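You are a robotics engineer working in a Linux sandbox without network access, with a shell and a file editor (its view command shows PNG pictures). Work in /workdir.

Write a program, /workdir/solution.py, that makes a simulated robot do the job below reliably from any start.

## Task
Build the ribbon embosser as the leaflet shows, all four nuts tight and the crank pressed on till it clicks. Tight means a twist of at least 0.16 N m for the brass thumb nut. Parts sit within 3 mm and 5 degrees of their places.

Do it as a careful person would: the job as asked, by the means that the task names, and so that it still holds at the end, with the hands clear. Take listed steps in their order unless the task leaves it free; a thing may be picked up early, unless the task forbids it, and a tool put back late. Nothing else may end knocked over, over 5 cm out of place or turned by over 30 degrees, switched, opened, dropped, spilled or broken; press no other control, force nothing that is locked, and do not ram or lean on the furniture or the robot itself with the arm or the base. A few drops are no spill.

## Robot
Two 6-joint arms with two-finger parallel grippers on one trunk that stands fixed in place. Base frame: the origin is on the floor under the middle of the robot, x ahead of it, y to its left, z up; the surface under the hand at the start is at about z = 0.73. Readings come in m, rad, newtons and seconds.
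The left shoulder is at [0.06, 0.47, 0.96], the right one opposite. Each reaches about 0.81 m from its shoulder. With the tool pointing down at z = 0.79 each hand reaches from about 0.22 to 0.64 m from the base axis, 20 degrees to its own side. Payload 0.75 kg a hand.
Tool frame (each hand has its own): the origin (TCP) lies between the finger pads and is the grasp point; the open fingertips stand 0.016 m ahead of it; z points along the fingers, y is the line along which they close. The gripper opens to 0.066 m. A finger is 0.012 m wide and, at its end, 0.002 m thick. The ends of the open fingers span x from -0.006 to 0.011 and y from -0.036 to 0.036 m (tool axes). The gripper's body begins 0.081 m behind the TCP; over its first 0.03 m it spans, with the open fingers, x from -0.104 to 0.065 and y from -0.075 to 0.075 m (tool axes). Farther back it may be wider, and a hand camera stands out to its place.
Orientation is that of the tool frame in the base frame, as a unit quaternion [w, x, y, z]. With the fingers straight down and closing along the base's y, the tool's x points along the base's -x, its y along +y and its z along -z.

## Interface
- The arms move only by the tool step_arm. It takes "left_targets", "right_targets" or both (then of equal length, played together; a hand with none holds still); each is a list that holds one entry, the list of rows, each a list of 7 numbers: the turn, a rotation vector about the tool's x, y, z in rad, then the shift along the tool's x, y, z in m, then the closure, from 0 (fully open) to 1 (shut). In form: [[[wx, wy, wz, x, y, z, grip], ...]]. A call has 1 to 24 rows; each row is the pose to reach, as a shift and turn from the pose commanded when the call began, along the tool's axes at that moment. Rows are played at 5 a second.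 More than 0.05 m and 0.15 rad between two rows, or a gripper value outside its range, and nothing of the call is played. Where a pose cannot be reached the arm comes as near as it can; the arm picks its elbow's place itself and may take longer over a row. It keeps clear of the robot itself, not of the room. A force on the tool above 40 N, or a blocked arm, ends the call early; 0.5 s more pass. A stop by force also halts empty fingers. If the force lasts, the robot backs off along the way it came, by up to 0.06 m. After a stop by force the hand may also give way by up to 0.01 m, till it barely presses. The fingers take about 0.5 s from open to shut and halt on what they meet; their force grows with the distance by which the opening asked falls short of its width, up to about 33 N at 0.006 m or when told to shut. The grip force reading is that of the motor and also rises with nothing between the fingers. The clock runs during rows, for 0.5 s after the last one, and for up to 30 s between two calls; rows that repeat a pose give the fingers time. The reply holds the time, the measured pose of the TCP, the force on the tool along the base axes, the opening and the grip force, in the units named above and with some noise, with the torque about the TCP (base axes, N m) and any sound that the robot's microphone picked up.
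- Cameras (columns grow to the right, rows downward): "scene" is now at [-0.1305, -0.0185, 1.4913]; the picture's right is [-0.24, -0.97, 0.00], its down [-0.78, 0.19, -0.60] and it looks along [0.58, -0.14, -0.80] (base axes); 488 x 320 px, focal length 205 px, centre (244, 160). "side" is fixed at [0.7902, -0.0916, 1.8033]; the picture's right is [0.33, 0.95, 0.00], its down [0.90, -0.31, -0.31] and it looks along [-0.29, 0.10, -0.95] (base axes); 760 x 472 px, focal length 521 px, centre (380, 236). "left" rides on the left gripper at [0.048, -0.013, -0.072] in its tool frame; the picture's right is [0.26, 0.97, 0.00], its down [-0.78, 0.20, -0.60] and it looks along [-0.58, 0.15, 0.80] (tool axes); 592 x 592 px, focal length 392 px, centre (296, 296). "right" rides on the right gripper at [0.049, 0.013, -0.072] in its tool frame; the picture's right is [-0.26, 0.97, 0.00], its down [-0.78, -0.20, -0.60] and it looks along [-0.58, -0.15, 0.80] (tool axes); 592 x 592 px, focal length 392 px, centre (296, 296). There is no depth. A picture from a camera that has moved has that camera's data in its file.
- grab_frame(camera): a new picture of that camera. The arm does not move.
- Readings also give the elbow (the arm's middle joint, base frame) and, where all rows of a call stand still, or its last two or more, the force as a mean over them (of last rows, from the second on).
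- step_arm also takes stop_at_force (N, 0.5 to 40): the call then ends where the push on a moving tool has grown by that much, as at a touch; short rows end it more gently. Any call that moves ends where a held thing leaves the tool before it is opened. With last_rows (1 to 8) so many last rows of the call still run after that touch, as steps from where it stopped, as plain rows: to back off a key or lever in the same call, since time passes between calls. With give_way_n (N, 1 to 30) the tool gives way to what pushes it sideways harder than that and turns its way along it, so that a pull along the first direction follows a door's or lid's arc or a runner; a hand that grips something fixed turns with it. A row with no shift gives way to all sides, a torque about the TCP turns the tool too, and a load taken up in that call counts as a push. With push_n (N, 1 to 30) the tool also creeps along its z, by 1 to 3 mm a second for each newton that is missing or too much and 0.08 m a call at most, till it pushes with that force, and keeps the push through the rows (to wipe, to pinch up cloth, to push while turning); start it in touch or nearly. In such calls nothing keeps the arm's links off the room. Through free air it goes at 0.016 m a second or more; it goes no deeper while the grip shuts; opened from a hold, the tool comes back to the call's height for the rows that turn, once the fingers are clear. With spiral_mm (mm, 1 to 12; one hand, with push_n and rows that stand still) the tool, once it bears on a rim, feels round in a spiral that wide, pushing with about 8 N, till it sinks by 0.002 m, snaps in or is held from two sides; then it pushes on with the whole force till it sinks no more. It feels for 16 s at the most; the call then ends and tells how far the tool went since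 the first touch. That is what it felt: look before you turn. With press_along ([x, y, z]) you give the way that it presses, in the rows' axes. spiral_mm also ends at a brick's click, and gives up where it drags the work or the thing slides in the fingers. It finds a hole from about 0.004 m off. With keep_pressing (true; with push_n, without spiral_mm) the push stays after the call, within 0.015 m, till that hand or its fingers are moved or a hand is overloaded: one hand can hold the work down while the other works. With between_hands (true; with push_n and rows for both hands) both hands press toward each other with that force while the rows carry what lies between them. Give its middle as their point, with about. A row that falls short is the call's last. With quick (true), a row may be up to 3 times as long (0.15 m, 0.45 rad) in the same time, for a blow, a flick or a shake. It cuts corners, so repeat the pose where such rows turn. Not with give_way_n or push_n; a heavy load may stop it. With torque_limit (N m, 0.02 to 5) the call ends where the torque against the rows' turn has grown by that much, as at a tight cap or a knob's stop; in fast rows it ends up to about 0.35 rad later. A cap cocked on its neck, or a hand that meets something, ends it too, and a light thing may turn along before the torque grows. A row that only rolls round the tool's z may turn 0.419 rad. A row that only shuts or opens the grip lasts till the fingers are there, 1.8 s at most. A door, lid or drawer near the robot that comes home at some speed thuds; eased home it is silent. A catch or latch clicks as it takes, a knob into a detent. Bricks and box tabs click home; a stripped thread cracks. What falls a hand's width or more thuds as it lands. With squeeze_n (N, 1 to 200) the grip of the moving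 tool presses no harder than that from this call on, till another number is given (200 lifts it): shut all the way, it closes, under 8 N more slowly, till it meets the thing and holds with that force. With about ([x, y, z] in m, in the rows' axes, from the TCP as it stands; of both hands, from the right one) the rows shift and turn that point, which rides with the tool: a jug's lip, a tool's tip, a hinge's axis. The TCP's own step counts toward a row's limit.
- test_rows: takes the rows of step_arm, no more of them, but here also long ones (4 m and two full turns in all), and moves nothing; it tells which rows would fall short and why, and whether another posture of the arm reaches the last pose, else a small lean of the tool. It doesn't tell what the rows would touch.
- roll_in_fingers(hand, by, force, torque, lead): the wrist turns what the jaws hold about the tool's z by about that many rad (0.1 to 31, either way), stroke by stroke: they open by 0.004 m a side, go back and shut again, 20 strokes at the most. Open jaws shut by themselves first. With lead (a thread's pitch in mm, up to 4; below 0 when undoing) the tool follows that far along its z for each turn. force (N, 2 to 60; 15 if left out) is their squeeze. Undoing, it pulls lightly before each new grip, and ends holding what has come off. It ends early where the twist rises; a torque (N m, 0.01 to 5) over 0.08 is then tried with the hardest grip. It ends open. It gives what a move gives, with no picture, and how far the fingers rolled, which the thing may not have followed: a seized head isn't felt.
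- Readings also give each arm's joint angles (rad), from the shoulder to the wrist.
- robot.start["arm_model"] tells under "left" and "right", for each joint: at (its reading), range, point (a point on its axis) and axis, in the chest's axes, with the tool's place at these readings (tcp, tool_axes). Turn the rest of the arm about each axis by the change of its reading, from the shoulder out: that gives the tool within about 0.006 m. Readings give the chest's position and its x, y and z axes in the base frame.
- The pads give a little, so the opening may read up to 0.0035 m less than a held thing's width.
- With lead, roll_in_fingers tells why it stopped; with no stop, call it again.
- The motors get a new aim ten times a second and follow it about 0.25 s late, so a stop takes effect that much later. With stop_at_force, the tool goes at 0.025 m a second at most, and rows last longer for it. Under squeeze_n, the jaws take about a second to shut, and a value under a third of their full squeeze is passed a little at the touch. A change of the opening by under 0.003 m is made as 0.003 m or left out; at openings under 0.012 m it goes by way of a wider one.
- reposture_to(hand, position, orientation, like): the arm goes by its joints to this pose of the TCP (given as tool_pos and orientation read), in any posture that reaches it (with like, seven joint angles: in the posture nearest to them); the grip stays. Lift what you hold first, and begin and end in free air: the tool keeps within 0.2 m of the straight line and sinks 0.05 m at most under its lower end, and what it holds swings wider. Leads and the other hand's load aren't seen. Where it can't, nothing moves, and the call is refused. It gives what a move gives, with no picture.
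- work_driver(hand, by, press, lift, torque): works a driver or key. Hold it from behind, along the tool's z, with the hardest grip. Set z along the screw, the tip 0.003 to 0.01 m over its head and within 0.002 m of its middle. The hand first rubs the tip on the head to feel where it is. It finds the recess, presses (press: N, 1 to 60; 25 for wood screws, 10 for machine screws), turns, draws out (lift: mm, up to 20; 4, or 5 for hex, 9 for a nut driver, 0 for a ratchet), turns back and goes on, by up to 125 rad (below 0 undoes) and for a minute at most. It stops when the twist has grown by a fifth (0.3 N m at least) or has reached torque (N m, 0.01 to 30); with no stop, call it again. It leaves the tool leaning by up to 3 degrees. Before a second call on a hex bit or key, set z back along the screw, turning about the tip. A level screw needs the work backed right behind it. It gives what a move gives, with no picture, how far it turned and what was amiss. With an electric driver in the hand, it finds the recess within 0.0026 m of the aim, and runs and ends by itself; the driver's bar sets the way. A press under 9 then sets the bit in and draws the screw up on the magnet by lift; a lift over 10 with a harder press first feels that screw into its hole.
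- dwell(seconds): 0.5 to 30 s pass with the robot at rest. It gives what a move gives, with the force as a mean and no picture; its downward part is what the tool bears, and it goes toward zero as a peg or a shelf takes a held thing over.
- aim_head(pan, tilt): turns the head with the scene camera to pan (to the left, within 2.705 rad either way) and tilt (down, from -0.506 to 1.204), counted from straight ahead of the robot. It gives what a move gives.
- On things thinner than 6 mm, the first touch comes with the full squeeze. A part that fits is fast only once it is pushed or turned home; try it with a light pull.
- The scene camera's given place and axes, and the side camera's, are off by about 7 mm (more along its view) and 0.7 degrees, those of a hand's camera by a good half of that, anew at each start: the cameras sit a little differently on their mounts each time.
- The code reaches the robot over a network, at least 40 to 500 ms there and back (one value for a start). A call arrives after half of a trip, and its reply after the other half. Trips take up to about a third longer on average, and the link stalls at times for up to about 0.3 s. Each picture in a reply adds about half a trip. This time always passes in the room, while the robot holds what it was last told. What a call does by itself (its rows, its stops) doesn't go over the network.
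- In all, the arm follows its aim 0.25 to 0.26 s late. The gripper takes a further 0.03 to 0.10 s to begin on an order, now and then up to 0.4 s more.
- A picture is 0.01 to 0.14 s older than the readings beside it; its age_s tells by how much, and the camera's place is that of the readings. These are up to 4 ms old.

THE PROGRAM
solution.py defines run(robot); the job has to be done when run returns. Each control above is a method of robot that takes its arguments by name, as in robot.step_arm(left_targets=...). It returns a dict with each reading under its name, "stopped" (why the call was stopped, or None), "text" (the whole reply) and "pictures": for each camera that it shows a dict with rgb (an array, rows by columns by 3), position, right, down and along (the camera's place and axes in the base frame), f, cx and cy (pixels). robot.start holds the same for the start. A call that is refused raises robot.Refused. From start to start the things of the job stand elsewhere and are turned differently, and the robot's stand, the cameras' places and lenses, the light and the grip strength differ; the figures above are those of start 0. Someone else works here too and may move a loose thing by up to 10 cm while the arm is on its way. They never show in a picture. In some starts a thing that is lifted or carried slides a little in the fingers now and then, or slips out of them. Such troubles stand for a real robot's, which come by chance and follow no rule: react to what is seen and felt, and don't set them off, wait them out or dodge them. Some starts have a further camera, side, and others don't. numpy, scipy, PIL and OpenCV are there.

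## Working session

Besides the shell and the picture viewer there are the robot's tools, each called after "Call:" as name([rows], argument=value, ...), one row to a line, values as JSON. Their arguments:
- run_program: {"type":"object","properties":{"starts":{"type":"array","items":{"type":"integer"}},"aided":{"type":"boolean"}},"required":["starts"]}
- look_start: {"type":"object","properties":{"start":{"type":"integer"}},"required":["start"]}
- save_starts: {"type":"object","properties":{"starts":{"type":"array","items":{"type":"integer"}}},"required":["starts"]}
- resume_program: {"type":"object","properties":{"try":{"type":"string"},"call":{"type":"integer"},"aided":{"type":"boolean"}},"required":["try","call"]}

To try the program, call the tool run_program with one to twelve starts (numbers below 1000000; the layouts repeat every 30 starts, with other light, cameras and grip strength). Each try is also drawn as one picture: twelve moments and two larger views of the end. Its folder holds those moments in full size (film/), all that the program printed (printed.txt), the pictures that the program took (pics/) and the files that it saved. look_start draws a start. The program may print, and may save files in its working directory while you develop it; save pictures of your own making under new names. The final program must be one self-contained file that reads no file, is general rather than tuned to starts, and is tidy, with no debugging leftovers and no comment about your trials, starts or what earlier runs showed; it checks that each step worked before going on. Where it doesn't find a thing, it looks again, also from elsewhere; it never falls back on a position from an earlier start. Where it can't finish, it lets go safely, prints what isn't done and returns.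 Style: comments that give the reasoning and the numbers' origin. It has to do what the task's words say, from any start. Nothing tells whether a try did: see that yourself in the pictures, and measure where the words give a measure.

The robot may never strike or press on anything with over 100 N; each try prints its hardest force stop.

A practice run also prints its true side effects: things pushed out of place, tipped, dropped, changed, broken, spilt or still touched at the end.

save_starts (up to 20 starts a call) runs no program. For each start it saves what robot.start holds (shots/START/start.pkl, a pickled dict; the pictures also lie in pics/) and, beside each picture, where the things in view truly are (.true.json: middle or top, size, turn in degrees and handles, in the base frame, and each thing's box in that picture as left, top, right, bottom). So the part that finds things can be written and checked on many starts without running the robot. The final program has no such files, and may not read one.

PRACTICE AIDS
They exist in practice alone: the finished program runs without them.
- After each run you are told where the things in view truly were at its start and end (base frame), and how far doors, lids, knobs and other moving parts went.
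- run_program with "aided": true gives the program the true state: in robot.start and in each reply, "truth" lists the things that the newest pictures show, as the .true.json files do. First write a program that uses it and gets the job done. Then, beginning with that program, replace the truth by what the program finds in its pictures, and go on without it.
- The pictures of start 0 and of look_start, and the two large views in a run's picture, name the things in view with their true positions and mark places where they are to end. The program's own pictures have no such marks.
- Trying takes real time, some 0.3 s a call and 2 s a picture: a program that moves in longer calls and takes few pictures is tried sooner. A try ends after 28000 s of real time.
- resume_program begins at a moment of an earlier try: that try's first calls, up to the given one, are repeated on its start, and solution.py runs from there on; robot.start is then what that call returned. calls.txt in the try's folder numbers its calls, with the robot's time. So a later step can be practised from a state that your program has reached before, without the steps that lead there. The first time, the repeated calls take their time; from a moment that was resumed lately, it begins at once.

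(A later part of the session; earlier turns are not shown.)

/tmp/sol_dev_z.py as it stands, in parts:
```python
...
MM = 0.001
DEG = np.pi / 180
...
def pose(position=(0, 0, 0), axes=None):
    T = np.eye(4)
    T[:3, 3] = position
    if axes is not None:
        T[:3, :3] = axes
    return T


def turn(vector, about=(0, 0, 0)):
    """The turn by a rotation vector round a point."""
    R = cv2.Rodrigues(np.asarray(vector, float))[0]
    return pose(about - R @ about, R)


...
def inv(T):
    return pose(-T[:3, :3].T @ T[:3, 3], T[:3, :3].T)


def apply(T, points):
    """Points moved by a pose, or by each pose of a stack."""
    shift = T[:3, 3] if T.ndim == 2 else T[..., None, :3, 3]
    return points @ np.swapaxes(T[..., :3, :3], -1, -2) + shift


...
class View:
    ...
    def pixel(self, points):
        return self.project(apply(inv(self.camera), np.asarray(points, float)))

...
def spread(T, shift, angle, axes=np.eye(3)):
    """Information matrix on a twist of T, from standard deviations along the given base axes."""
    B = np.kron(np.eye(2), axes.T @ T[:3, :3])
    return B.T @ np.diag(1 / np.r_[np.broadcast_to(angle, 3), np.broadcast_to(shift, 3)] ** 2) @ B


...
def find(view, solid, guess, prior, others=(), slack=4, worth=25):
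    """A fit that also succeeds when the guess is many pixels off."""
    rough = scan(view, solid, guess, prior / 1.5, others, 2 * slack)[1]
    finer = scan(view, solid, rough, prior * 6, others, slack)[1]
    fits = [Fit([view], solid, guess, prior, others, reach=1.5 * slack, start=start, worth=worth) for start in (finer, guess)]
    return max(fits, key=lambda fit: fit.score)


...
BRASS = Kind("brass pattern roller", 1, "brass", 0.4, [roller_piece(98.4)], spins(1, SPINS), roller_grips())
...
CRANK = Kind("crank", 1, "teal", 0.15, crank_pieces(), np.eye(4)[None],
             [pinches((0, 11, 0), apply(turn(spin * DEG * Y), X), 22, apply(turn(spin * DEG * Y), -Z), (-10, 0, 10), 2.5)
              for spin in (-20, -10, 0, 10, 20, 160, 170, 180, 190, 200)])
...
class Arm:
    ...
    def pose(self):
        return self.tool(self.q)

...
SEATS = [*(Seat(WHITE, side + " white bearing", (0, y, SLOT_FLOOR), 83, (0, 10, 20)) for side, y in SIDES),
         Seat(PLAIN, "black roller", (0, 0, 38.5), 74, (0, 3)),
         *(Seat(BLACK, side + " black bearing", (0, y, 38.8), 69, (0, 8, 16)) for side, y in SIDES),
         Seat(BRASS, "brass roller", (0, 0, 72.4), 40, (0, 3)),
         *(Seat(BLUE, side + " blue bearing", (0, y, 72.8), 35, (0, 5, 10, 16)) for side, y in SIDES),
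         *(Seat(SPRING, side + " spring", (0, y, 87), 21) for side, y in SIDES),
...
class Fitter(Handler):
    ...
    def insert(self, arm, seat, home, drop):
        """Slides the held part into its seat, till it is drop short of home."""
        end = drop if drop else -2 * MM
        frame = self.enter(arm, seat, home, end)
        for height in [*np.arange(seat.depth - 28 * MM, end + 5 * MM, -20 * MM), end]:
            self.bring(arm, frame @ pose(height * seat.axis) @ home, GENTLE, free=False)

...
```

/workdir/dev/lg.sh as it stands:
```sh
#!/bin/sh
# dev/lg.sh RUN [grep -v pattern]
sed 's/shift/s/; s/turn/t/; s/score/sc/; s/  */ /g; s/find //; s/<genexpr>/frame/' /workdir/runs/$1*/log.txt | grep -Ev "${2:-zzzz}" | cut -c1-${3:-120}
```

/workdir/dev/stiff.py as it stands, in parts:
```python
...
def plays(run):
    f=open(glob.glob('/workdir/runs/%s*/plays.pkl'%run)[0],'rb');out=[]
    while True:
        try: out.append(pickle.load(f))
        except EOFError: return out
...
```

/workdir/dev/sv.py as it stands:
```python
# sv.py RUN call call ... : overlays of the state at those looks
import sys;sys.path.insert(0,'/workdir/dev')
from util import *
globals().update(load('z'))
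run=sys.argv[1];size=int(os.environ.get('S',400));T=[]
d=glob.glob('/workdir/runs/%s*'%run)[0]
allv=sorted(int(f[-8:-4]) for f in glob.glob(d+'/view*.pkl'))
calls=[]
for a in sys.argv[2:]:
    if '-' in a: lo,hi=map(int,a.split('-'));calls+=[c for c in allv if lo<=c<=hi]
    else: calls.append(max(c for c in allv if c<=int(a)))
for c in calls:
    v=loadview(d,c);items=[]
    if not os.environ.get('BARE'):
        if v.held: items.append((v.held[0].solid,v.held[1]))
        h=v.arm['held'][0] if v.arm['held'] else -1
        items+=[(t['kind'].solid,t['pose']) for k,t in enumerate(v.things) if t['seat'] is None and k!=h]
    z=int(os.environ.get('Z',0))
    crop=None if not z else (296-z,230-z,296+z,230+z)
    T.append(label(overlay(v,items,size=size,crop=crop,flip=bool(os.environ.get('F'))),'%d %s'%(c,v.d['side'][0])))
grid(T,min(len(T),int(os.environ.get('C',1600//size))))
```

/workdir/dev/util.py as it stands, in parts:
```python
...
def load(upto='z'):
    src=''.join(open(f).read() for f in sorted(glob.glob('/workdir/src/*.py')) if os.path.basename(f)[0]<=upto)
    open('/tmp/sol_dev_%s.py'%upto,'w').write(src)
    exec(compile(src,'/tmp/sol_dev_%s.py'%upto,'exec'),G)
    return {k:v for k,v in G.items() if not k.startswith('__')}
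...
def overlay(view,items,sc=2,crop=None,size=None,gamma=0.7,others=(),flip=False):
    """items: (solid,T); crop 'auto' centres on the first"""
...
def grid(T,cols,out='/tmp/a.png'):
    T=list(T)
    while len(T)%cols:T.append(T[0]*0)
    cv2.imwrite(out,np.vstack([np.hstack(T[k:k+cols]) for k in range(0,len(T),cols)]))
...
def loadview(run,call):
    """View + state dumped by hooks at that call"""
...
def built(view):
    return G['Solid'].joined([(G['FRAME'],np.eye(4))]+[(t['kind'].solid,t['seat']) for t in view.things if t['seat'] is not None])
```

```bash
cd /workdir; dev/lg.sh 026 zzzz 170 | head -230
```

```text
351 PLAN thumb nut [-203.28 19.03 5.53] left grip 3 goal 0
354 refit sc 0.85 n 141 s [-0.27 -0.3 -0.29] t [ 0.04 0.06 -2.67]
356 refit sc 0.81 n 155 s [-0.1 0.25 -0.14] t [ 0.02 0.01 -0.46]
360 grip width 23.8 force 30.7 miss [ 0.98 -0.05 -0.47] lean 20
362 check_hold sc 0.79 n 122 s [ 0.79 0.83 -0.45] t [ 0.03 -0.01 -0.03]
362 check_hold sc 0.79 n 120 s [ 0.93 0.98 -0.7 ] t [ 0.84 -1.05 -0.43]
363 FETCHED goal 0 drop 5.0 q [-0.76 0.84 0.89 -0.21 1.14 -2.41]
364 check_hold sc 0.74 n 123 s [0.05 0.01 0.43] t [ 0.06 0.11 -0.02]
364 check_hold sc 0.78 n 119 s [-0.07 0.13 0.3 ] t [ 1.06 1.05 -0.5 ]
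364 frame_as_seen sc 0.39 n 764 s [-0.54 0.17 0.21] t [-0.01 0.01 -0.03]
366 check_hold sc 0.74 n 122 s [-0.02 -0.01 0.07] t [ 0.05 0.1 -0.03]
366 check_hold sc 0.77 n 119 s [-0.17 0.11 -0.15] t [ 0.92 1.08 -0.51]
366 frame_as_seen sc 0.40 n 770 s [-0.27 0.13 0.2 ] t [-0.01 0.01 -0.02]
368 bring [ 23.01 62.07 132.32] miss [0.72 0.06 0.98] [-0.2 0.4 -1.4]
369 bring [ 23.76 61.47 124.89] miss [-0.03 0.66 -2.49] [ 2. -2.3 7.2]
370 bring [ 23.81 61.47 124.93] miss [-0.08 0.66 -1.52] [-3.8 2.6 0.7]
372 STROKE left lean 30 arc 120 [-0.98 0.99 0.66 0.5 1.35 -1.2 -0.67 0.95 0.72 -0.5 1.3 1.38]
375 frame_as_seen sc 0.57 n 179 s [ 0.17 0.68 -0.25] t [0.01 0.06 0. ]
375 gauge sc 0.48 n 162 s [-0.07 0.03 0.66] t [-0.08 0.23 0.03]
375 GAUGE 7.2 [0.1 0.71 6.91] [([0.481, 0.012, 0.871], -42.0)]
379 stroke 0.44 tip [ 22.31 60.49 131.21] w 22.4 [-18.1 12.7 0.1] [ 0.01 -0.31 0.2 ]
383 stroke 0.44 tip [ 22.8 60.86 134.01] w 23.5 [-17.3 13.1 2.7] [ 0.01 -0.2 0.17]
387 stroke 0.44 tip [ 22.54 59.36 131.51] w 22.4 [-18. 14.2 1. ] [-0.04 -0.43 0.19]
391 stroke 0.44 tip [ 22.94 61.13 129.48] w 22.4 [-18.1 14.5 -0.3] [-0.05 -0.27 0.15]
395 stroke 0.44 tip [ 22.92 61.13 129.39] w 23.5 [-19.2 15.1 0.3] [-0.04 -0.29 0.14]
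399 stroke 0.44 tip [ 22.25 59.3 129.5 ] w 22.4 [-18.2 13.5 0.8] [-0.09 -0.19 0.16]
402 frame_as_seen sc 0.56 n 206 s [0.96 0.58 0.02] t [-0.01 0.03 0. ]
402 gauge sc 0.51 n 162 s [-0.11 -0.02 -0.06] t [-0.1 0.24 0.03]
402 GAUGE 5.1 [0.85 0.56 5.13] [([0.482, 0.012, 0.869], -40.0)]
405 stroke 0.44 tip [ 22.8 59.73 128.98] w 22.4 [-20.5 15.6 1.7] [-0.21 -0.27 0.18]
409 stroke 0.44 tip [ 22.85 60.55 128.38] w 23.5 [-17. 12.8 0.3] [-0.07 -0.3 0.19]
413 stroke 0.44 tip [ 22.81 60.4 128.29] w 23.8 [-18.8 14. 0.6] [-0.15 -0.3 0.18]
417 stroke 0.44 tip [ 22.98 60.89 128.59] w 22.4 [-19.8 15.8 1.9] [-0.19 -0.25 0.14]
421 stroke 0.44 tip [ 22.84 60.8 127.6 ] w 23.5 [-18.9 14.7 0.1] [ 0.03 -0.21 0.16]
425 stroke 0.44 tip [ 23.13 61.2 127.16] w 23.8 [-19.1 14.5 0. ] [-0.07 -0.35 0.15]
428 frame_as_seen sc 0.56 n 203 s [ 1.02 0.52 -0.05] t [-0.01 0.03 0. ]
428 gauge sc 0.52 n 163 s [-0.09 -0. -0.11] t [-0.09 0.27 0.03]
428 GAUGE 3.0 [0.94 0.52 2.94] [([0.482, 0.012, 0.867], -57.0)]
431 stroke 0.44 tip [ 22.76 60.02 126.89] w 22.4 [-19.2 14.6 0.7] [-0.03 -0.28 0.19]
435 stroke 0.44 tip [ 23.05 60.81 126.29] w 23.2 [-18.6 14.4 0.6] [-0.16 -0.23 0.17]
439 stroke 0.22 tip [ 22.88 60.52 126.39] w 23.8 [-17.9 13.6 2.3] [ 0.03 -0.25 0.15]
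443 stroke 0.22 tip [ 22.88 61.36 124.57] w 22.4 [-18.6 13.7 -0.7] [ 0.1 -0.34 0.17]
447 stroke 0.22 tip [ 23.09 61.16 125.37] w 23.5 [-20.4 16.1 0.9] [-0.26 -0.16 0.16]
451 stroke 0.22 tip [ 22.22 57.98 124.9 ] w 22.1 [-17.4 11.8 0.7] [-0.07 -0.31 0.29]
454 frame_as_seen sc 0.61 n 213 s [0.93 0.5 0.02] t [-0. 0.02 0.01]
454 gauge sc 0.46 n 163 s [ 0.03 -0. -0.07] t [-0.12 0.22 0.02]
454 GAUGE 0.9 [0.96 0.5 0.95] [([0.482, 0.012, 0.865], -39.0)]
458 stroke 0.22 tip [ 22.47 58.72 127.13] w 23.8 [-15.7 11.7 1.6] [-0.08 -0.26 0.26]
462 stroke 0.22 tip [ 22.03 58.6 124.09] w 24.0 [-17.7 12. -0.2] [-0.11 -0.17 0.33]
466 stroke 0.22 tip [ 20.91 54.57 123.75] w 23.5 [-14.5 8.6 -0.6] [-0.07 -0.25 0.38]
470 stroke 0.22 tip [ 21.29 55.01 123.34] w 23.5 [-14.3 7.9 0.3] [-0.05 -0.27 0.43]
473 TEXT step_arm stopped in row 6 (left hand): the torque grew by the amount asked; the commanded pose is now the measured one ['stopped in row 6 (left hand): the torque
473 TROUBLE the left arm: stopped in row 6 (left hand): the torque grew by the amount asked; the commanded pose is now the measured one
480 frame_as_seen sc 0.58 n 226 s [ 1.28 0.75 -0.07] t [0.01 0.02 0.01]
480 gauge sc 0.50 n 160 s [-0.03 0. 1.05] t [-0.1 0.21 0.01]
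480 GAUGE 1.0 [1.25 0.76 0.98] [([0.482, 0.012, 0.865], -66.0)]
484 stroke 0.22 tip [ 22.48 59.51 124.4 ] w 23.5 [-17.5 12.7 -0.2] [ 0.02 -0.2 0.35]
488 stroke 0.22 tip [ 22.17 57.71 125.2 ] w 23.5 [-17.3 12.2 0.5] [ 0.02 -0.22 0.35]
492 stroke 0.22 tip [ 22.31 58.44 124.29] w 23.5 [-18.1 12.2 -0.1] [ 0. -0.26 0.38]
496 stroke 0.22 tip [ 21.79 56.4 123.71] w 23.0 [-15.4 10.1 -0.2] [-0.03 -0.24 0.44]
500 stroke 0.22 tip [ 22.28 58.32 124.3 ] w 23.2 [-18.6 13.2 -1.3] [ 0.03 -0.23 0.38]
504 stroke 0.22 tip [ 22.07 56.97 125.42] w 22.7 [-17.1 10.8 -0.4] [ 0.01 -0.26 0.47]
507 frame_as_seen sc 0.58 n 218 s [ 1.15 0.78 -0.08] t [-0. 0.04 0. ]
507 gauge sc 0.50 n 163 s [-0.04 0.01 1.01] t [-0.05 0.21 0.02]
507 GAUGE 1.0 [1.1 0.79 0.93] [([0.482, 0.012, 0.865], -73.0)]
511 stroke 0.22 tip [ 22.24 58.57 124.92] w 23.0 [-13.5 7.7 0.2] [-0.01 -0.16 0.45]
515 stroke 0.22 tip [ 22.87 60.25 124.09] w 22.7 [-3.5 1.9 2.8] [ 0.21 -0.01 0.32]
519 stroke 0.22 tip [ 22.71 59.28 122.81] w 22.7 [-16.9 10.8 -0.3] [ 0.03 -0.28 0.47]
523 stroke 0.22 tip [ 23. 60.65 121.67] w 23.5 [-17.4 13.8 -0.1] [-0.12 -0.29 0.24]
526 TEXT step_arm stopped in row 13 (left hand): the torque grew by the amount asked; the commanded pose is now the measured one ['stopped in row 13 (left hand): the torq
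526 TROUBLE the left arm: stopped in row 13 (left hand): the torque grew by the amount asked; the commanded pose is now the measured one
533 frame_as_seen sc 0.61 n 227 s [ 1.23 0.64 -0.02] t [0. 0.03 0. ]
533 gauge sc 0.50 n 158 s [ 0.04 -0.01 0.94] t [-0.12 0.18 0.01]
533 GAUGE 0.9 [1.28 0.63 0.92] [([0.482, 0.012, 0.865], -97.0)]
536 stroke 0.22 tip [ 22.63 59.77 123.67] w 23.5 [-17.6 11.7 1.5] [-0.06 -0.3 0.25]
540 stroke 0.22 tip [ 22.96 59.85 122.77] w 23.5 [-17.9 14. 0.4] [-0.18 -0.2 0.23]
544 stroke 0.22 tip [ 22.89 59.14 123.98] w 23.5 [-17.9 13.7 0.1] [-0.06 -0.28 0.23]
548 stroke 0.22 tip [ 22.51 58.33 123.69] w 23.5 [-18.4 13.1 0.1] [-0.06 -0.28 0.29]
552 stroke 0.22 tip [ 22.38 58.28 124. ] w 23.5 [-18.3 13.1 0.8] [-0.06 -0.34 0.27]
556 stroke 0.22 tip [ 22.76 58.8 123.39] w 23.8 [-18.1 12.8 0.6] [-0.1 -0.21 0.28]
559 frame_as_seen sc 0.61 n 215 s [1.06 0.83 0.15] t [-0. 0.03 -0. ]
559 gauge sc 0.47 n 163 s [ 0.03 -0.02 0.82] t [-0.06 0.29 0.02]
559 GAUGE 0.8 [1.09 0.81 0.98] [([0.482, 0.012, 0.865], -99.0)]
561 TEXT step_arm stopped in row 5 (left hand): the torque grew by the amount asked; the commanded pose is now the measured one ['stopped in row 5 (left hand): the torque
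561 TROUBLE the left arm: stopped in row 5 (left hand): the torque grew by the amount asked; the commanded pose is now the measured one
568 frame_as_seen sc 0.57 n 220 s [1.38 0.58 0.1 ] t [-0. 0.04 -0. ]
568 gauge sc 0.52 n 159 s [-0.06 -0.02 0.06] t [-0.09 0.19 0.03]
568 GAUGE 0.9 [1.32 0.56 0.98] [([0.482, 0.012, 0.865], -99.0)]
572 stroke 0.22 tip [ 23.05 60.35 123.38] w 23.8 [-17.2 12. 0.2] [-0.03 -0.29 0.26]
576 stroke 0.22 tip [ 22.7 58.7 124.3] w 23.8 [-18.4 13.5 0.3] [-0.15 -0.18 0.23]
580 stroke 0.22 tip [ 22.72 59.03 123.59] w 23.8 [-18.6 13.4 0.4] [-0.07 -0.3 0.24]
584 stroke 0.22 tip [ 22.58 58.72 124.09] w 23.8 [-18.7 13.6 -1.1] [-0.22 -0.18 0.32]
588 stroke 0.22 tip [ 22.38 58.38 124.01] w 23.8 [-17.4 11.9 -0.3] [-0.06 -0.24 0.28]
591 TEXT step_arm stopped in row 23 (left hand): the torque grew by the amount asked; the commanded pose is now the measured one ['stopped in row 23 (left hand): the torq
591 TROUBLE the left arm: stopped in row 23 (left hand): the torque grew by the amount asked; the commanded pose is now the measured one
598 frame_as_seen sc 0.58 n 230 s [1.46 0.55 0.25] t [-0.01 0.03 -0.01]
598 gauge sc 0.49 n 159 s [-0.02 -0.07 0.91] t [-0.08 0.23 0.03]
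598 GAUGE 0.9 [1.44 0.48 1.16] [([0.482, 0.012, 0.865], -100.0)]
601 stroke 0.22 tip [ 23.07 60.04 123.48] w 23.8 [-18.2 14.7 1.3] [-0.17 -0.25 0.26]
604 TEXT step_arm stopped in row 22 (left hand): the torque grew by the amount asked; the commanded pose is now the measured one ['stopped in row 22 (left hand): the torq
604 TROUBLE the left arm: stopped in row 22 (left hand): the torque grew by the amount asked; the commanded pose is now the measured one
611 frame_as_seen sc 0.54 n 233 s [1.09 0.44 0.22] t [-0.01 0.01 -0.01]
611 gauge sc 0.50 n 158 s [ 0.03 -0.05 0.23] t [-0.11 0.25 0.02]
611 GAUGE 0.8 [1.12 0.39 1.03] [([0.482, 0.012, 0.865], -100.0)]
614 TEXT step_arm stopped in row 16 (left hand): the torque grew by the amount asked; the commanded pose is now the measured one ['stopped in row 16 (left hand): the torq
614 TROUBLE the left arm: stopped in row 16 (left hand): the torque grew by the amount asked; the commanded pose is now the measured one
621 frame_as_seen sc 0.51 n 229 s [1.18 0.61 0.36] t [-0.02 0. -0.02]
621 gauge sc 0.49 n 159 s [-0.02 -0.07 0.14] t [-0.05 0.25 0.01]
621 GAUGE 0.9 [1.16 0.55 1.31] [([0.482, 0.012, 0.865], -100.0)]
621 SAVED job 621
621 PLAN feed table [ 90.79 -154.71 27.51] right grip 544 goal 0
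624 refit sc 0.73 n 392 s [0.07 0.14 0.15] t [-0.13 0.41 -0.1 ]
626 refit sc 0.67 n 420 s [-0.31 -0.13 0.19] t [-0.01 0.07 0.09]
629 grip width 10.3 force 30.9 miss [ 1.37 -0.59 -0.63] lean 46
631 check_hold sc 0.39 n 360 s [-1.14 -1.07 0.73] t [ 0.24 -0.69 0.01]
631 check_hold sc 0.62 n 356 s [-1.02 -0.26 0.47] t [ 2.37 -0.81 0.89]
631 TROUBLE the feed table sits too far askew in the fingers
639 SURVEY 19 [('feed ta', 91, -151, 27, 9), ('crank', 2, -219, 9, 15)]
639 SAVED job 639
639 PLAN feed table [ 134.75 -282.44 28.01] right grip 495 goal 1
642 refit sc 0.68 n 408 s [-0.11 1.01 -0.16] t [ 0.01 0.18 -0.39]
644 refit sc 0.61 n 432 s [ 0.34 -0.28 0.03] t [-0.02 0.04 -0.29]
648 grip width 10.8 force 30.7 miss [-0.99 1.65 -0.53] lean 43
650 check_hold sc 0.52 n 393 s [-1.07 1.13 -0.24] t [-0.62 0.48 0.06]
650 check_hold sc 0.55 n 389 s [-0.92 0.45 0.37] t [-0.88 0.94 0.66]
652 FETCHED goal 1 drop 6.500000000000001 q [0.64 0.57 2. 1.94 0.53 2.03]
655 frame_as_seen sc 0.39 n 779 s [ 0.86 -0.51 -0.07] t [-0. 0. -0.01]
655 frame sc 0.56 n 238 s [ 0.15 -0.08 -0.46] t [-1.01 0.78 0.13]
655 frame sc 0.57 n 229 s [-0.93 -7.8 -6.24] t [ 3.38 -0.27 0.81]
655 WATCH [-3.23 -4.55 19.41] lean [-6.41 -9.12] yaw -1.4
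657 frame_as_seen sc 0.38 n 772 s [ 0.79 -0.56 -0.15] t [-0. -0. -0.01]
657 frame sc 0.46 n 165 s [ 0.18 -0.73 0.04] t [-0.57 -1.38 0.82]
657 frame sc 0.69 n 149 s [ 2.1 -2.92 -7.66] t [ 9.69 -1.88 7.99]
657 WATCH [ 6.51 3.51 15.24] lean [ -6.56 -16.64] yaw -8.3
657 TROUBLE a straight move would leave the right arm's reach
657 TROUBLE a straight move would leave the right arm's reach
669 SURVEY 19 [('feed ta', 137, -281, 27, 12)]
669 SAVED job 669
669 PLAN crank [ 2.43 -219.68 9.12] right grip 16 goal 7
671 refit sc 0.55 n 308 s [-0.36 0.93 0.65] t [ 0.43 0.02 -0.37]
673 refit sc 0.54 n 254 s [0.11 0.27 0.15] t [0.02 0. 0.31]
677 grip width 20.8 force 30.7 miss [-1.07 -0.14 -0.55] lean 10
679 check_hold sc 0.46 n 179 s [-0.08 0.27 0.71] t [ 0.18 -0.2 -0.77]
679 check_hold sc 0.62 n 180 s [0.11 0.44 0.93] t [ 1.57 -0.93 -1.34]
680 FETCHED goal 9 drop 0.0 q [0.64 0.66 1.39 0.17 1. 2.11]
681 check_hold sc 0.61 n 180 s [ 0.03 -0.02 0.02] t [-0.01 0.02 0.06]
681 check_hold sc 0.62 n 180 s [ 0.03 -0.02 0.04] t [-0.11 0.16 0.07]
681 frame_as_seen sc 0.55 n 363 s [-0.02 0.17 0.05] t [ 0.01 -0. -0.05]
683 check_hold sc 0.61 n 180 s [-0. -0.02 -0.02] t [0.03 0.02 0. ]
683 check_hold sc 0.62 n 180 s [ 0. -0.02 -0.03] t [ 0.22 0.02 -0.01]
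683 frame_as_seen sc 0.49 n 277 s [0. 0.28 0.06] t [ 0.03 0. -0.07]
685 bring [ 0.1 -119.21 72.66] miss [-0.1 0.79 -0.2 ] [-11. -7.5 1.2]
686 bring [ -0.32 -116.28 72.34] miss [0.33 0.86 0.13] [-9.6 -8.1 2.3]
687 bring [ -0.2 -112.46 72.62] miss [ 0.21 0.04 -0.15] [-10.7 -7.7 -0.1]
688 bring [ 0.3 -108.37 72.12] miss [-0.28 -0.05 0.35] [-10.7 -7.3 0.7]
689 check_hold sc 0.57 n 146 s [-0.01 -0.21 -0.26] t [0.09 0.03 0.18]
689 check_hold sc 0.58 n 146 s [-0.1 -0.25 -0.38] t [ 0.4 -0.27 0.3 ]
689 height 10.349365705668557
690 press [0. 3. 0.] tip [ -2.24 -88.65 70.5 ] w 20.8 [-3.2 -4.2 -2.5] [-0.12 0.02 0.03]
690 height 3.883004810232206
691 press [0. 6. 0.] tip [ 0.83 -85.15 74.3 ] w 20.8 [-12.9 -16.8 -1.8] [ 0.04 -0.16 -0.08]
691 height 0.45617831376669604
692 press [0.1 9. 0. ] tip [ 1.27 -84.67 74.1 ] w 20.8 [-13.9 -21.8 0.1] [-0.32 0.33 0.07]
692 height -0.048251355957485254
693 press [ 0.1 12. 0. ] tip [ 1.48 -83.73 74.3 ] w 20.8 [-15. -24.6 -0.1] [-0.55 0.15 0.1 ]
693 height -0.9495331197213701
694 press [ 0.1 15. 0. ] tip [ 1.43 -78.43 75.52] w 20.8 [-11.5 -24.7 0. ] [-0.62 0.14 0.12]
696 press [-0. -0. -0.] tip [ 1.36 -79.21 75.03] w 20.8 [-6.5 -4.2 -1.4] [-0.01 -0.3 -0.05]
704 SAVED job 704
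```

View /workdir/runs/026_start24/film.png

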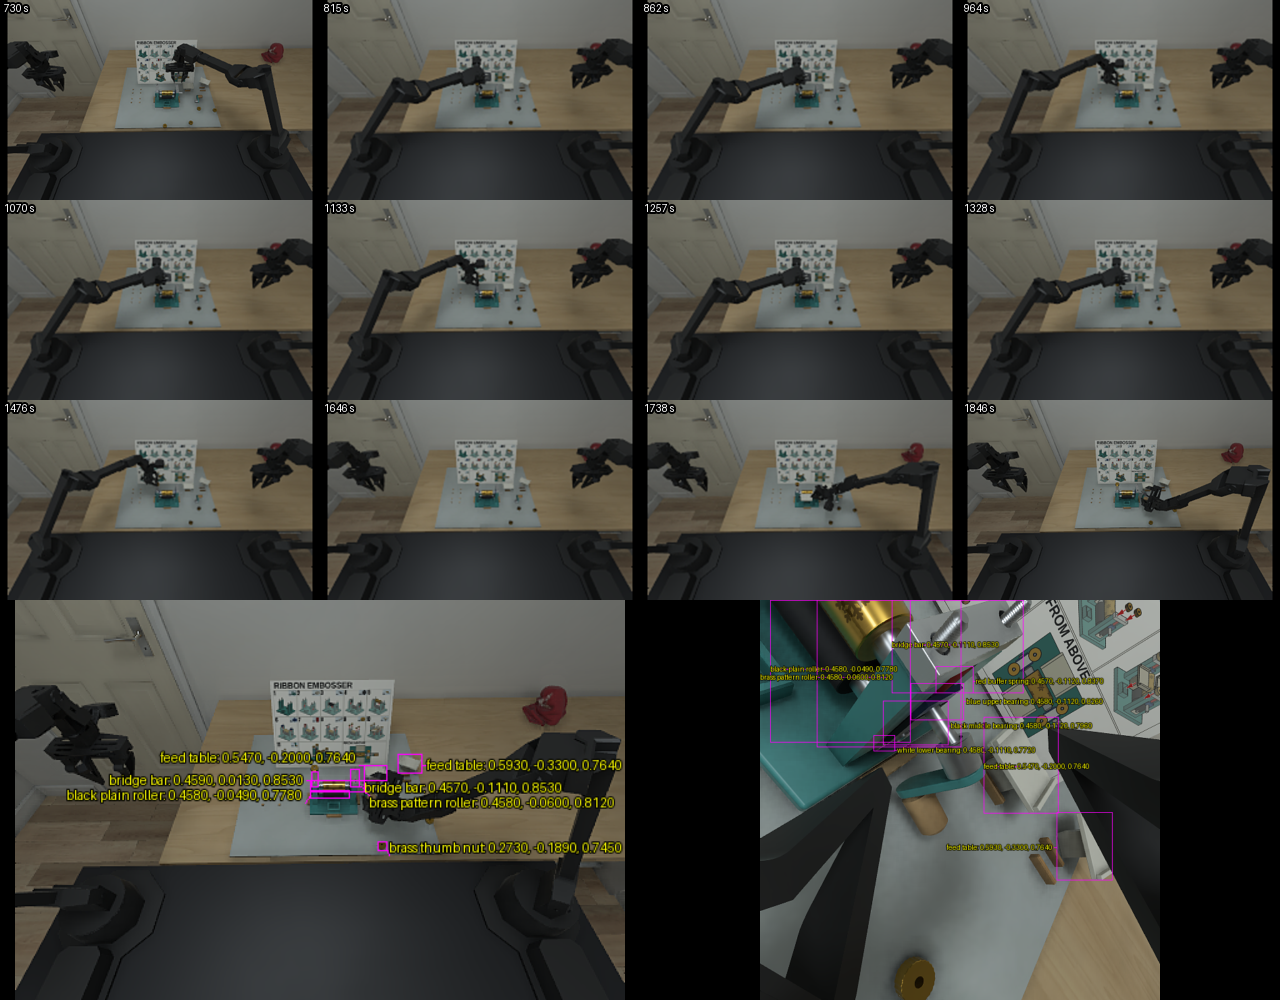

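```bash
cd /workdir; export OMP_NUM_THREADS=1; ls -la --time-style=full-iso runs/026_start24 | awk '{print $7,$9}' | sed -n '4,8p;$p'; ls runs/026_start24/view*| tail -8; python3 - <<'EOF'
import pickle,numpy as np
np.set_printoptions(precision=1,suppress=True,linewidth=200)
f=open('runs/026_start24/plays.pkl','rb');L=[]
while 1:
    try:L.append(pickle.load(f))
    except EOFError:break
for p in L:
    if 376<p['call']<621 and p['width']<0.026: print(p['call'],p['ok'],(p['command']-p['q'])*1e3,'%.1f'%(p['width']*1e3),'%.2f'%p['wrench'][5])
EOF
S=520 C=3 python3 dev/sv.py 026 655 657 689 695 700 704
```

```text
00:00:00.000000000 calls.txt
16:59:57.679108631 film
00:00:00.000000000 film.png
16:59:27.300266146 log.txt
16:59:27.260871848 pics
16:59:27.298968246 view0704.pkl
runs/026_start24/view0673.pkl
runs/026_start24/view0679.pkl
runs/026_start24/view0681.pkl
runs/026_start24/view0683.pkl
runs/026_start24/view0689.pkl
runs/026_start24/view0695.pkl
runs/026_start24/view0700.pkl
runs/026_start24/view0704.pkl
379 True [  7.2   6.  -49.   -8.9  24.7   0.2] 22.4 0.20
383 True [  3.9   6.3 -32.1  -4.5   7.8   2.7] 23.5 0.17
387 True [  5.8  -2.3 -20.8  -3.6   4.2   0.7] 22.4 0.19
391 True [  4.1  -2.4 -24.8  -6.3   3.4   2.6] 22.4 0.15
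395 True [  4.9   2.7 -33.9  -8.4  10.6  -2.3] 23.5 0.14
399 True [  7.1  -2.2 -22.9  -7.4   3.7   6.8] 22.4 0.16
405 True [  6.5  -5.  -18.6  -7.9  -1.5   5.2] 22.4 0.18
409 True [  6.7  -0.5 -28.6  -9.9   6.6   3.9] 23.5 0.19
413 True [  5.1  -3.  -24.3  -4.4   3.2  -2.8] 23.8 0.18
417 True [  3.7  -1.3 -24.9  -3.2   0.2  -2.5] 22.4 0.14
421 True [  4.5   5.4 -39.4  -3.5  13.5   1.5] 23.5 0.16
425 True [  5.6  -1.9 -23.8 -10.9   2.2   2.5] 23.8 0.15
431 True [  6.5   4.2 -35.2  -6.8  11.3   2.8] 22.4 0.19
435 True [  4.5   2.2 -33.8  -3.8   7.5  -0.7] 23.2 0.17
439 True [  5.4   9.6 -42.3  -6.   16.3   2.7] 23.8 0.15
443 True [  5.2   7.5 -46.3  -8.4  17.2  -0.2] 22.4 0.17
447 True [  3.9   2.  -30.8  -6.7   3.7  -0.1] 23.5 0.16
451 True [  8.6   0.2 -29.4  -4.   11.2  10.5] 22.1 0.29
458 True [  7.6   6.7 -37.9  -2.2  15.3  11.5] 23.8 0.26
462 True [  7.8  -2.9 -24.8  -4.7   5.9  19.5] 24.0 0.33
466 True [ 13.1   1.  -35.1  -0.1  22.9  22. ] 23.5 0.38
470 True [ 12.9  -4.5 -23.4  -2.2  12.6  22.8] 23.5 0.43
473 False [  0.9 -15.2 -21.3   0.6   4.1   3.3] 22.4 -0.16
484 True [  7.   -4.  -29.5  -4.2   9.5  25.7] 23.5 0.35
488 True [ 10.1  -9.8 -10.6  -8.5   1.1  34.5] 23.5 0.35
492 True [  8.3 -14.5  -1.2  -8.2  -7.8  36. ] 23.5 0.38
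496 True [ 11.5  -9.4 -12.1  -8.    4.3  32.7] 23.0 0.44
500 True [  9.3 -10.6 -14.2  -8.   -1.4  34.3] 23.2 0.38
504 True [ 11.5  -3.4 -19.4  -8.2   7.5  33.5] 22.7 0.47
511 True [  8.2   0.6 -32.1  -4.1  16.8  33.3] 23.0 0.45
515 True [  6.1  -6.9 -18.2  -7.7   3.7  35.4] 22.7 0.32
519 True [  5.3  -3.8 -21.3  -2.3  10.7  31.7] 22.7 0.47
523 True [  4.6  -5.2 -23.8  -5.8   6.8   1.3] 23.5 0.24
526 False [  0.1 -19.1 -10.6  -0.9   0.4  -0.8] 22.4 -0.04
536 True [  7.5  -3.3 -19.6  -8.1   5.3  10.6] 23.5 0.25
540 True [  5.2 -12.4  -9.   -4.4  -4.    4. ] 23.5 0.23
544 True [  7.2 -12.6  -2.8  -7.6  -6.8  13.2] 23.5 0.23
548 True [  8.7  -9.  -11.5  -8.7  -0.2  17.9] 23.5 0.29
552 True [  7.5  -6.8 -16.7  -3.9   2.9   7.2] 23.5 0.27
556 True [  5.6  -6.6 -17.6  -2.4   4.1   8.2] 23.8 0.28
561 False [ -0.6 -19.2 -16.4   3.5   4.5  -1.3] 22.4 -0.16
572 True [  6.1  -5.1 -24.7  -5.4   6.8  11.9] 23.8 0.26
576 True [  7.2 -11.3  -8.8  -4.   -3.7  11.2] 23.8 0.23
580 True [  8.   -7.1 -17.6  -6.6   2.2  13.1] 23.8 0.24
584 True [  7.8  -6.8 -17.   -5.9  -0.2  15. ] 23.8 0.32
588 True [  8.5  -0.  -29.3  -3.8  11.4   9.1] 23.8 0.28
591 False [  0.1 -19.7 -11.8  -3.5  -1.    2.3] 22.7 -0.01
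601 True [  4.9  -9.  -16.9  -2.    1.9   7.1] 23.8 0.26
604 False [ -0.1 -22.2  -5.3  -1.8  -3.9  -2. ] 22.7 -0.10
614 False [ -0.2 -21.  -10.4   1.2   0.4  -1.7] 23.5 -0.06
```

View /tmp/a.png

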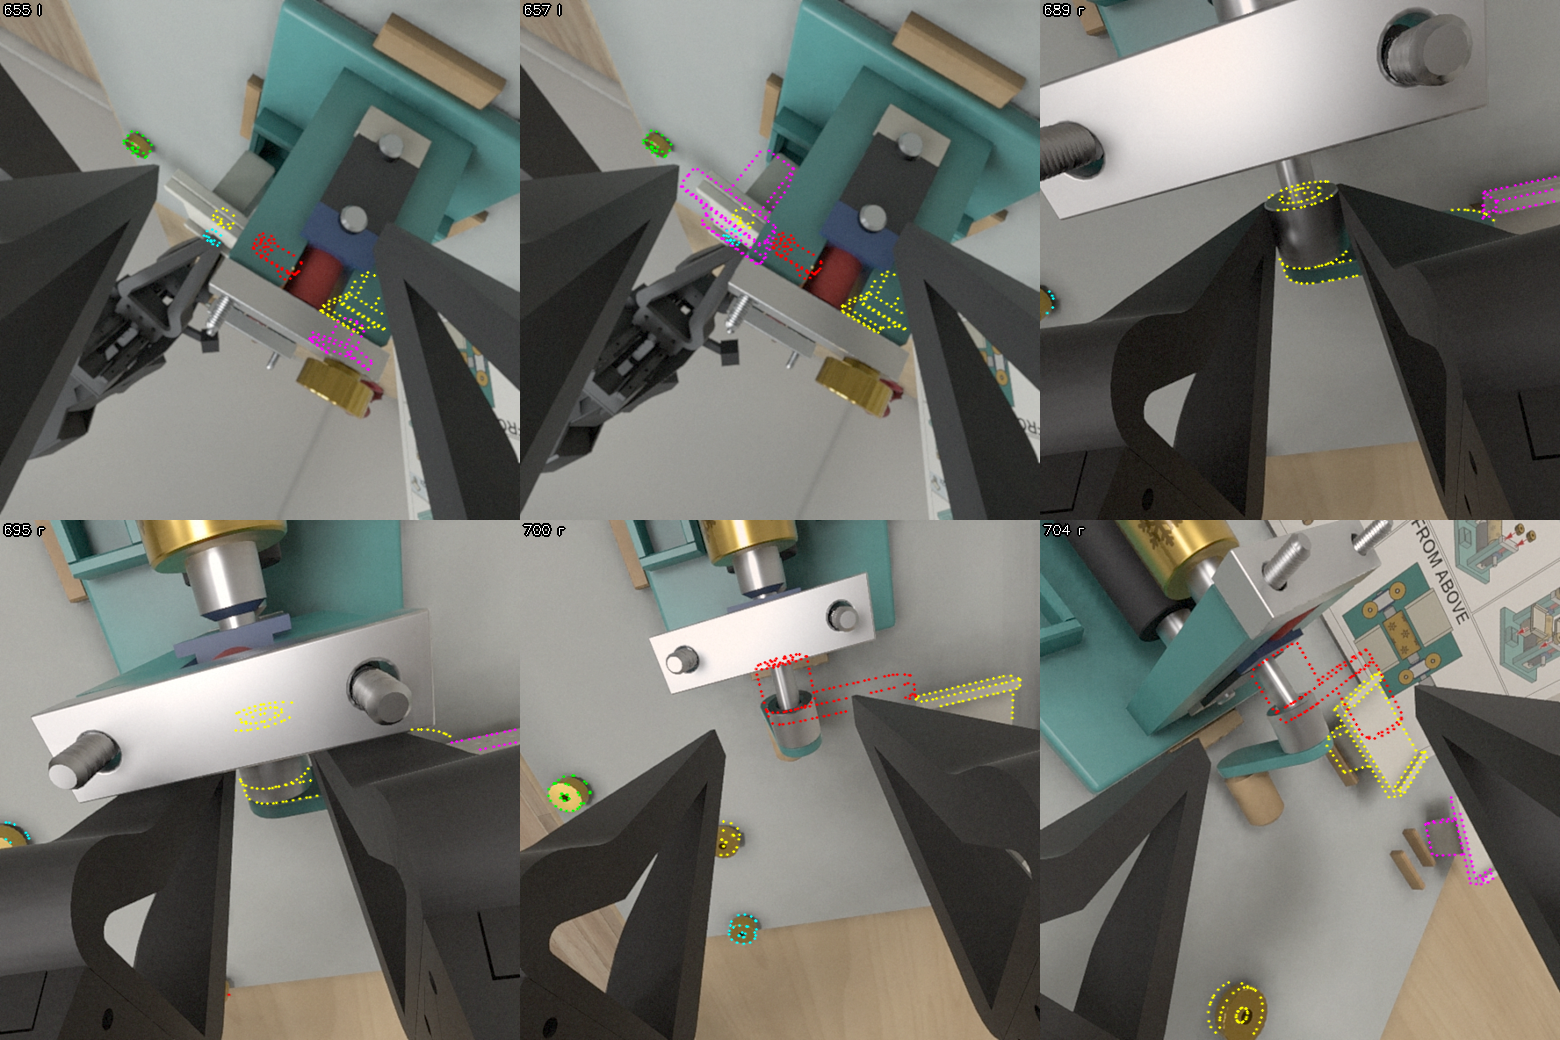

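```bash
cd /workdir; export OMP_NUM_THREADS=1; cat dev/util.py | sed -n 1,61p; ls runs/005_start24/pics | head -20; grep -h "brass pattern" -r runs/021_start24/*.txt | head -3 | cut -c1-200; tail -32 runs/026_start24/calls.txt | cut -c1-160
```

```text
import glob,pickle,sys,os,json,time
G={}
def load(upto='z'):
    src=''.join(open(f).read() for f in sorted(glob.glob('/workdir/src/*.py')) if os.path.basename(f)[0]<=upto)
    open('/tmp/sol_dev_%s.py'%upto,'w').write(src)
    exec(compile(src,'/tmp/sol_dev_%s.py'%upto,'exec'),G)
    return {k:v for k,v in G.items() if not k.startswith('__')}
import numpy as np, cv2
np.set_printoptions(precision=2,suppress=True,linewidth=170)
def overlay(view,items,sc=2,crop=None,size=None,gamma=0.7,others=(),flip=False):
    """items: (solid,T); crop 'auto' centres on the first"""
    im=(255*(view.rgb[...,::-1]/255.)**gamma).astype(np.uint8)
    x0=y0=0
    if crop is not None:
        if isinstance(crop,str):
            uv=view.pixel(G['apply'](items[0][1],items[0][0].corners));c=(uv.min(0)+uv.max(0))/2;h=int(min(300,max(uv.max(0)-uv.min(0))*0.65+6))
            c=np.clip(c,0,591);crop=(int(c[0])-h,int(c[1])-h,int(c[0])+h,int(c[1])+h)
        x0,y0,x1,y1=crop
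        im=cv2.copyMakeBorder(im,400,400,400,400,cv2.BORDER_CONSTANT)[y0+400:y1+400,x0+400:x1+400]
    if size: sc=size/im.shape[0]
    im=cv2.resize(im,(size,size) if size else None,fx=sc,fy=sc,interpolation=cv2.INTER_CUBIC)
    cols=[(0,255,255),(255,0,255),(0,255,0),(255,255,0),(0,0,255)]
    for k,(s,T) in enumerate(items):
        p,_=view.edges(s,T,others,pitch=max(1.5,6/sc))
        if len(p):
            for u in view.pixel(G['apply'](T,p)):
                cv2.circle(im,(int(((u[0]-x0+.5)*sc-.5)*8),int(((u[1]-y0+.5)*sc-.5)*8)),6,cols[k%5],-1,cv2.LINE_AA,3)
    return np.ascontiguousarray(im[::-1,::-1]) if flip else im
def label(im,t):
    for k,l in enumerate(str(t).split('\n')): cv2.putText(im,l,(3,14+14*k),0,0.45,(0,0,0),3);cv2.putText(im,l,(3,14+14*k),0,0.45,(255,255,255),1)
    return im
def grid(T,cols,out='/tmp/a.png'):
    T=list(T)
    while len(T)%cols:T.append(T[0]*0)
    cv2.imwrite(out,np.vstack([np.hstack(T[k:k+cols]) for k in range(0,len(T),cols)]))
def shots(run): return pickle.load(open(glob.glob('/workdir/runs/%s*/shots.pkl'%run)[0],'rb'))
def loadview(run,call):
    """View + state dumped by hooks at that call"""
    import glob
    from PIL import Image
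    d=glob.glob('/workdir/runs/%s*'%run)[0] if not run.startswith('/') else run
    v=pickle.load(open('%s/view%04d.pkl'%(d,call),'rb'))
    if 'pic' in v: pic=dict(v['pic'],rgb=cv2.imdecode(v['pic']['rgb'],1))
    else:
        best=None
        for f in glob.glob('%s/pics/*_%s.json'%(d,v['side'])):
            if 'true' in f: continue
            k=int(os.path.basename(f).split('_')[0])
            if True:
                j=json.load(open(f));e=np.linalg.norm(np.array(j['position'])-v['given'][:3,3])+1e-6*abs(k-call)
                if best is None or e<best[0]: best=e,f,j
        pic=dict(best[2],rgb=np.array(Image.open(best[1][:-4]+'png').convert('RGB')))
    view=G['View'](pic);view.camera=v['camera'];view.q=v['q'];view.hand=(G['fingers'](v['width']),v['tool'])
    view.free=1.0-cv2.dilate(view.cover(*view.hand),np.ones((7,7))).astype(np.float32)
    st=v['state'];view.d=v;view.frame=st['frame']
    view.things=[dict(t,kind=G[t['kind']]) for t in st['things']]
    a=st['arms'][v['side']=='right'];view.arm=a
    view.held=None if not a['held'] else (view.things[a['held'][0]]['kind'],v['tool']@a['held'][1])
    return view
def built(view):
    return G['Solid'].joined([(G['FRAME'],np.eye(4))]+[(t['kind'].solid,t['seat']) for t in view.things if t['seat'] is not None])
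000_left.json
000_left.png
000_right.json
000_right.png
000_scene.json
000_scene.png
000_side.json
000_side.png
005_right.json
005_right.png
007_right.json
007_right.png
010_right.json
010_right.png
012_right.json
012_right.png
015_right.json
015_right.png
017_right.json
017_right.png
673 1789.2 s grab_frame
674 1790.8 s step_arm
675 1792.8 s step_arm
676 1793.9 s step_arm
677 1795.4 s step_arm
678 1797.8 s step_arm
679 1798.2 s grab_frame
680 1801.4 s step_arm
681 1801.8 s grab_frame
682 1803.6 s step_arm
683 1804.0 s grab_frame
684 1805.8 s step_arm
685 1807.0 s step_arm
686 1808.3 s step_arm
687 1809.6 s step_arm
688 1811.0 s step_arm
689 1811.4 s grab_frame
690 1813.5 s step_arm
691 1815.2 s step_arm
692 1817.0 s step_arm
693 1818.7 s step_arm
694 1820.4 s step_arm
695 1820.8 s grab_frame
696 1822.8 s step_arm
697 1824.8 s step_arm
698 1827.7 s step_arm
699 1830.6 s dwell
700 1831.2 s grab_frame
701 1837.5 s step_arm
702 1843.2 s step_arm
703 1845.2 s step_arm
704 1845.6 s grab_frame
```

```bash
cd /workdir; export OMP_NUM_THREADS=1; cat > /tmp/c.py <<'EOF'
import sys;sys.path.insert(0,'/workdir/dev')
from util import *
globals().update(load('z'))
seat=SEATS[-1];T=[]
for c,angs in ((695,(90,)),(700,(0,)),(704,(0,))):
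    v=loadview('026',c);B=built(v)
    fr=find(v,B,v.frame,spread(v.frame,1.5*MM,.1*DEG)).pose
    best=None
    for a in angs:
      for h in range(-4,18,2):
        g=fr@pose(h*MM*seat.axis)@seat.pose@turn(-a*DEG*Y)
        f=find(v,CRANK.solid,g,spread(g,2*MM,8*DEG),[(B,fr)])
        if best is None or f.score>best.score: best=f
    P=inv(fr)@best.pose;print(c,best.score,best.count,P[:3,3]*1e3,'bore dir',P[:3,1],'face',apply(P,18.3*MM*Y)*1e3)
    T.append(overlay(v,[(CRANK.solid,best.pose),(BRASS.solid,fr@SEATS[5].pose)],crop='auto',size=500,others=[(B,fr)]))
    uv=v.pixel(apply(best.pose,CRANK.solid.corners));T.append(overlay(v,[],crop=tuple(int(x) for x in (*(uv.mean(0)-90),*(uv.mean(0)+90))),size=500))
grid(T[0::2]+T[1::2],3)
from PIL import Image
ims=[cv2.imread(f) for f in sorted(glob.glob('/workdir/runs/005_start24/pics/*_right.png'))[1:]]
print(len(ims));grid(ims[:6],3,'/tmp/b.png')
EOF
python3 /tmp/c.py
```

```text
695 0.7239269596859722 77 [  1.35 -99.12  74.76] bore dir [-0.    1.   -0.04] face [  1.32 -80.84  73.94]
700 0.5815348257484381 152 [   0.29 -110.55   69.8 ] bore dir [0.   0.97 0.24] face [  0.31 -92.79  74.22]
704 0.7107774120480902 304 [   0.14 -111.06   68.65] bore dir [-0.01  0.97  0.23] face [  0.05 -93.28  72.95]
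6
```

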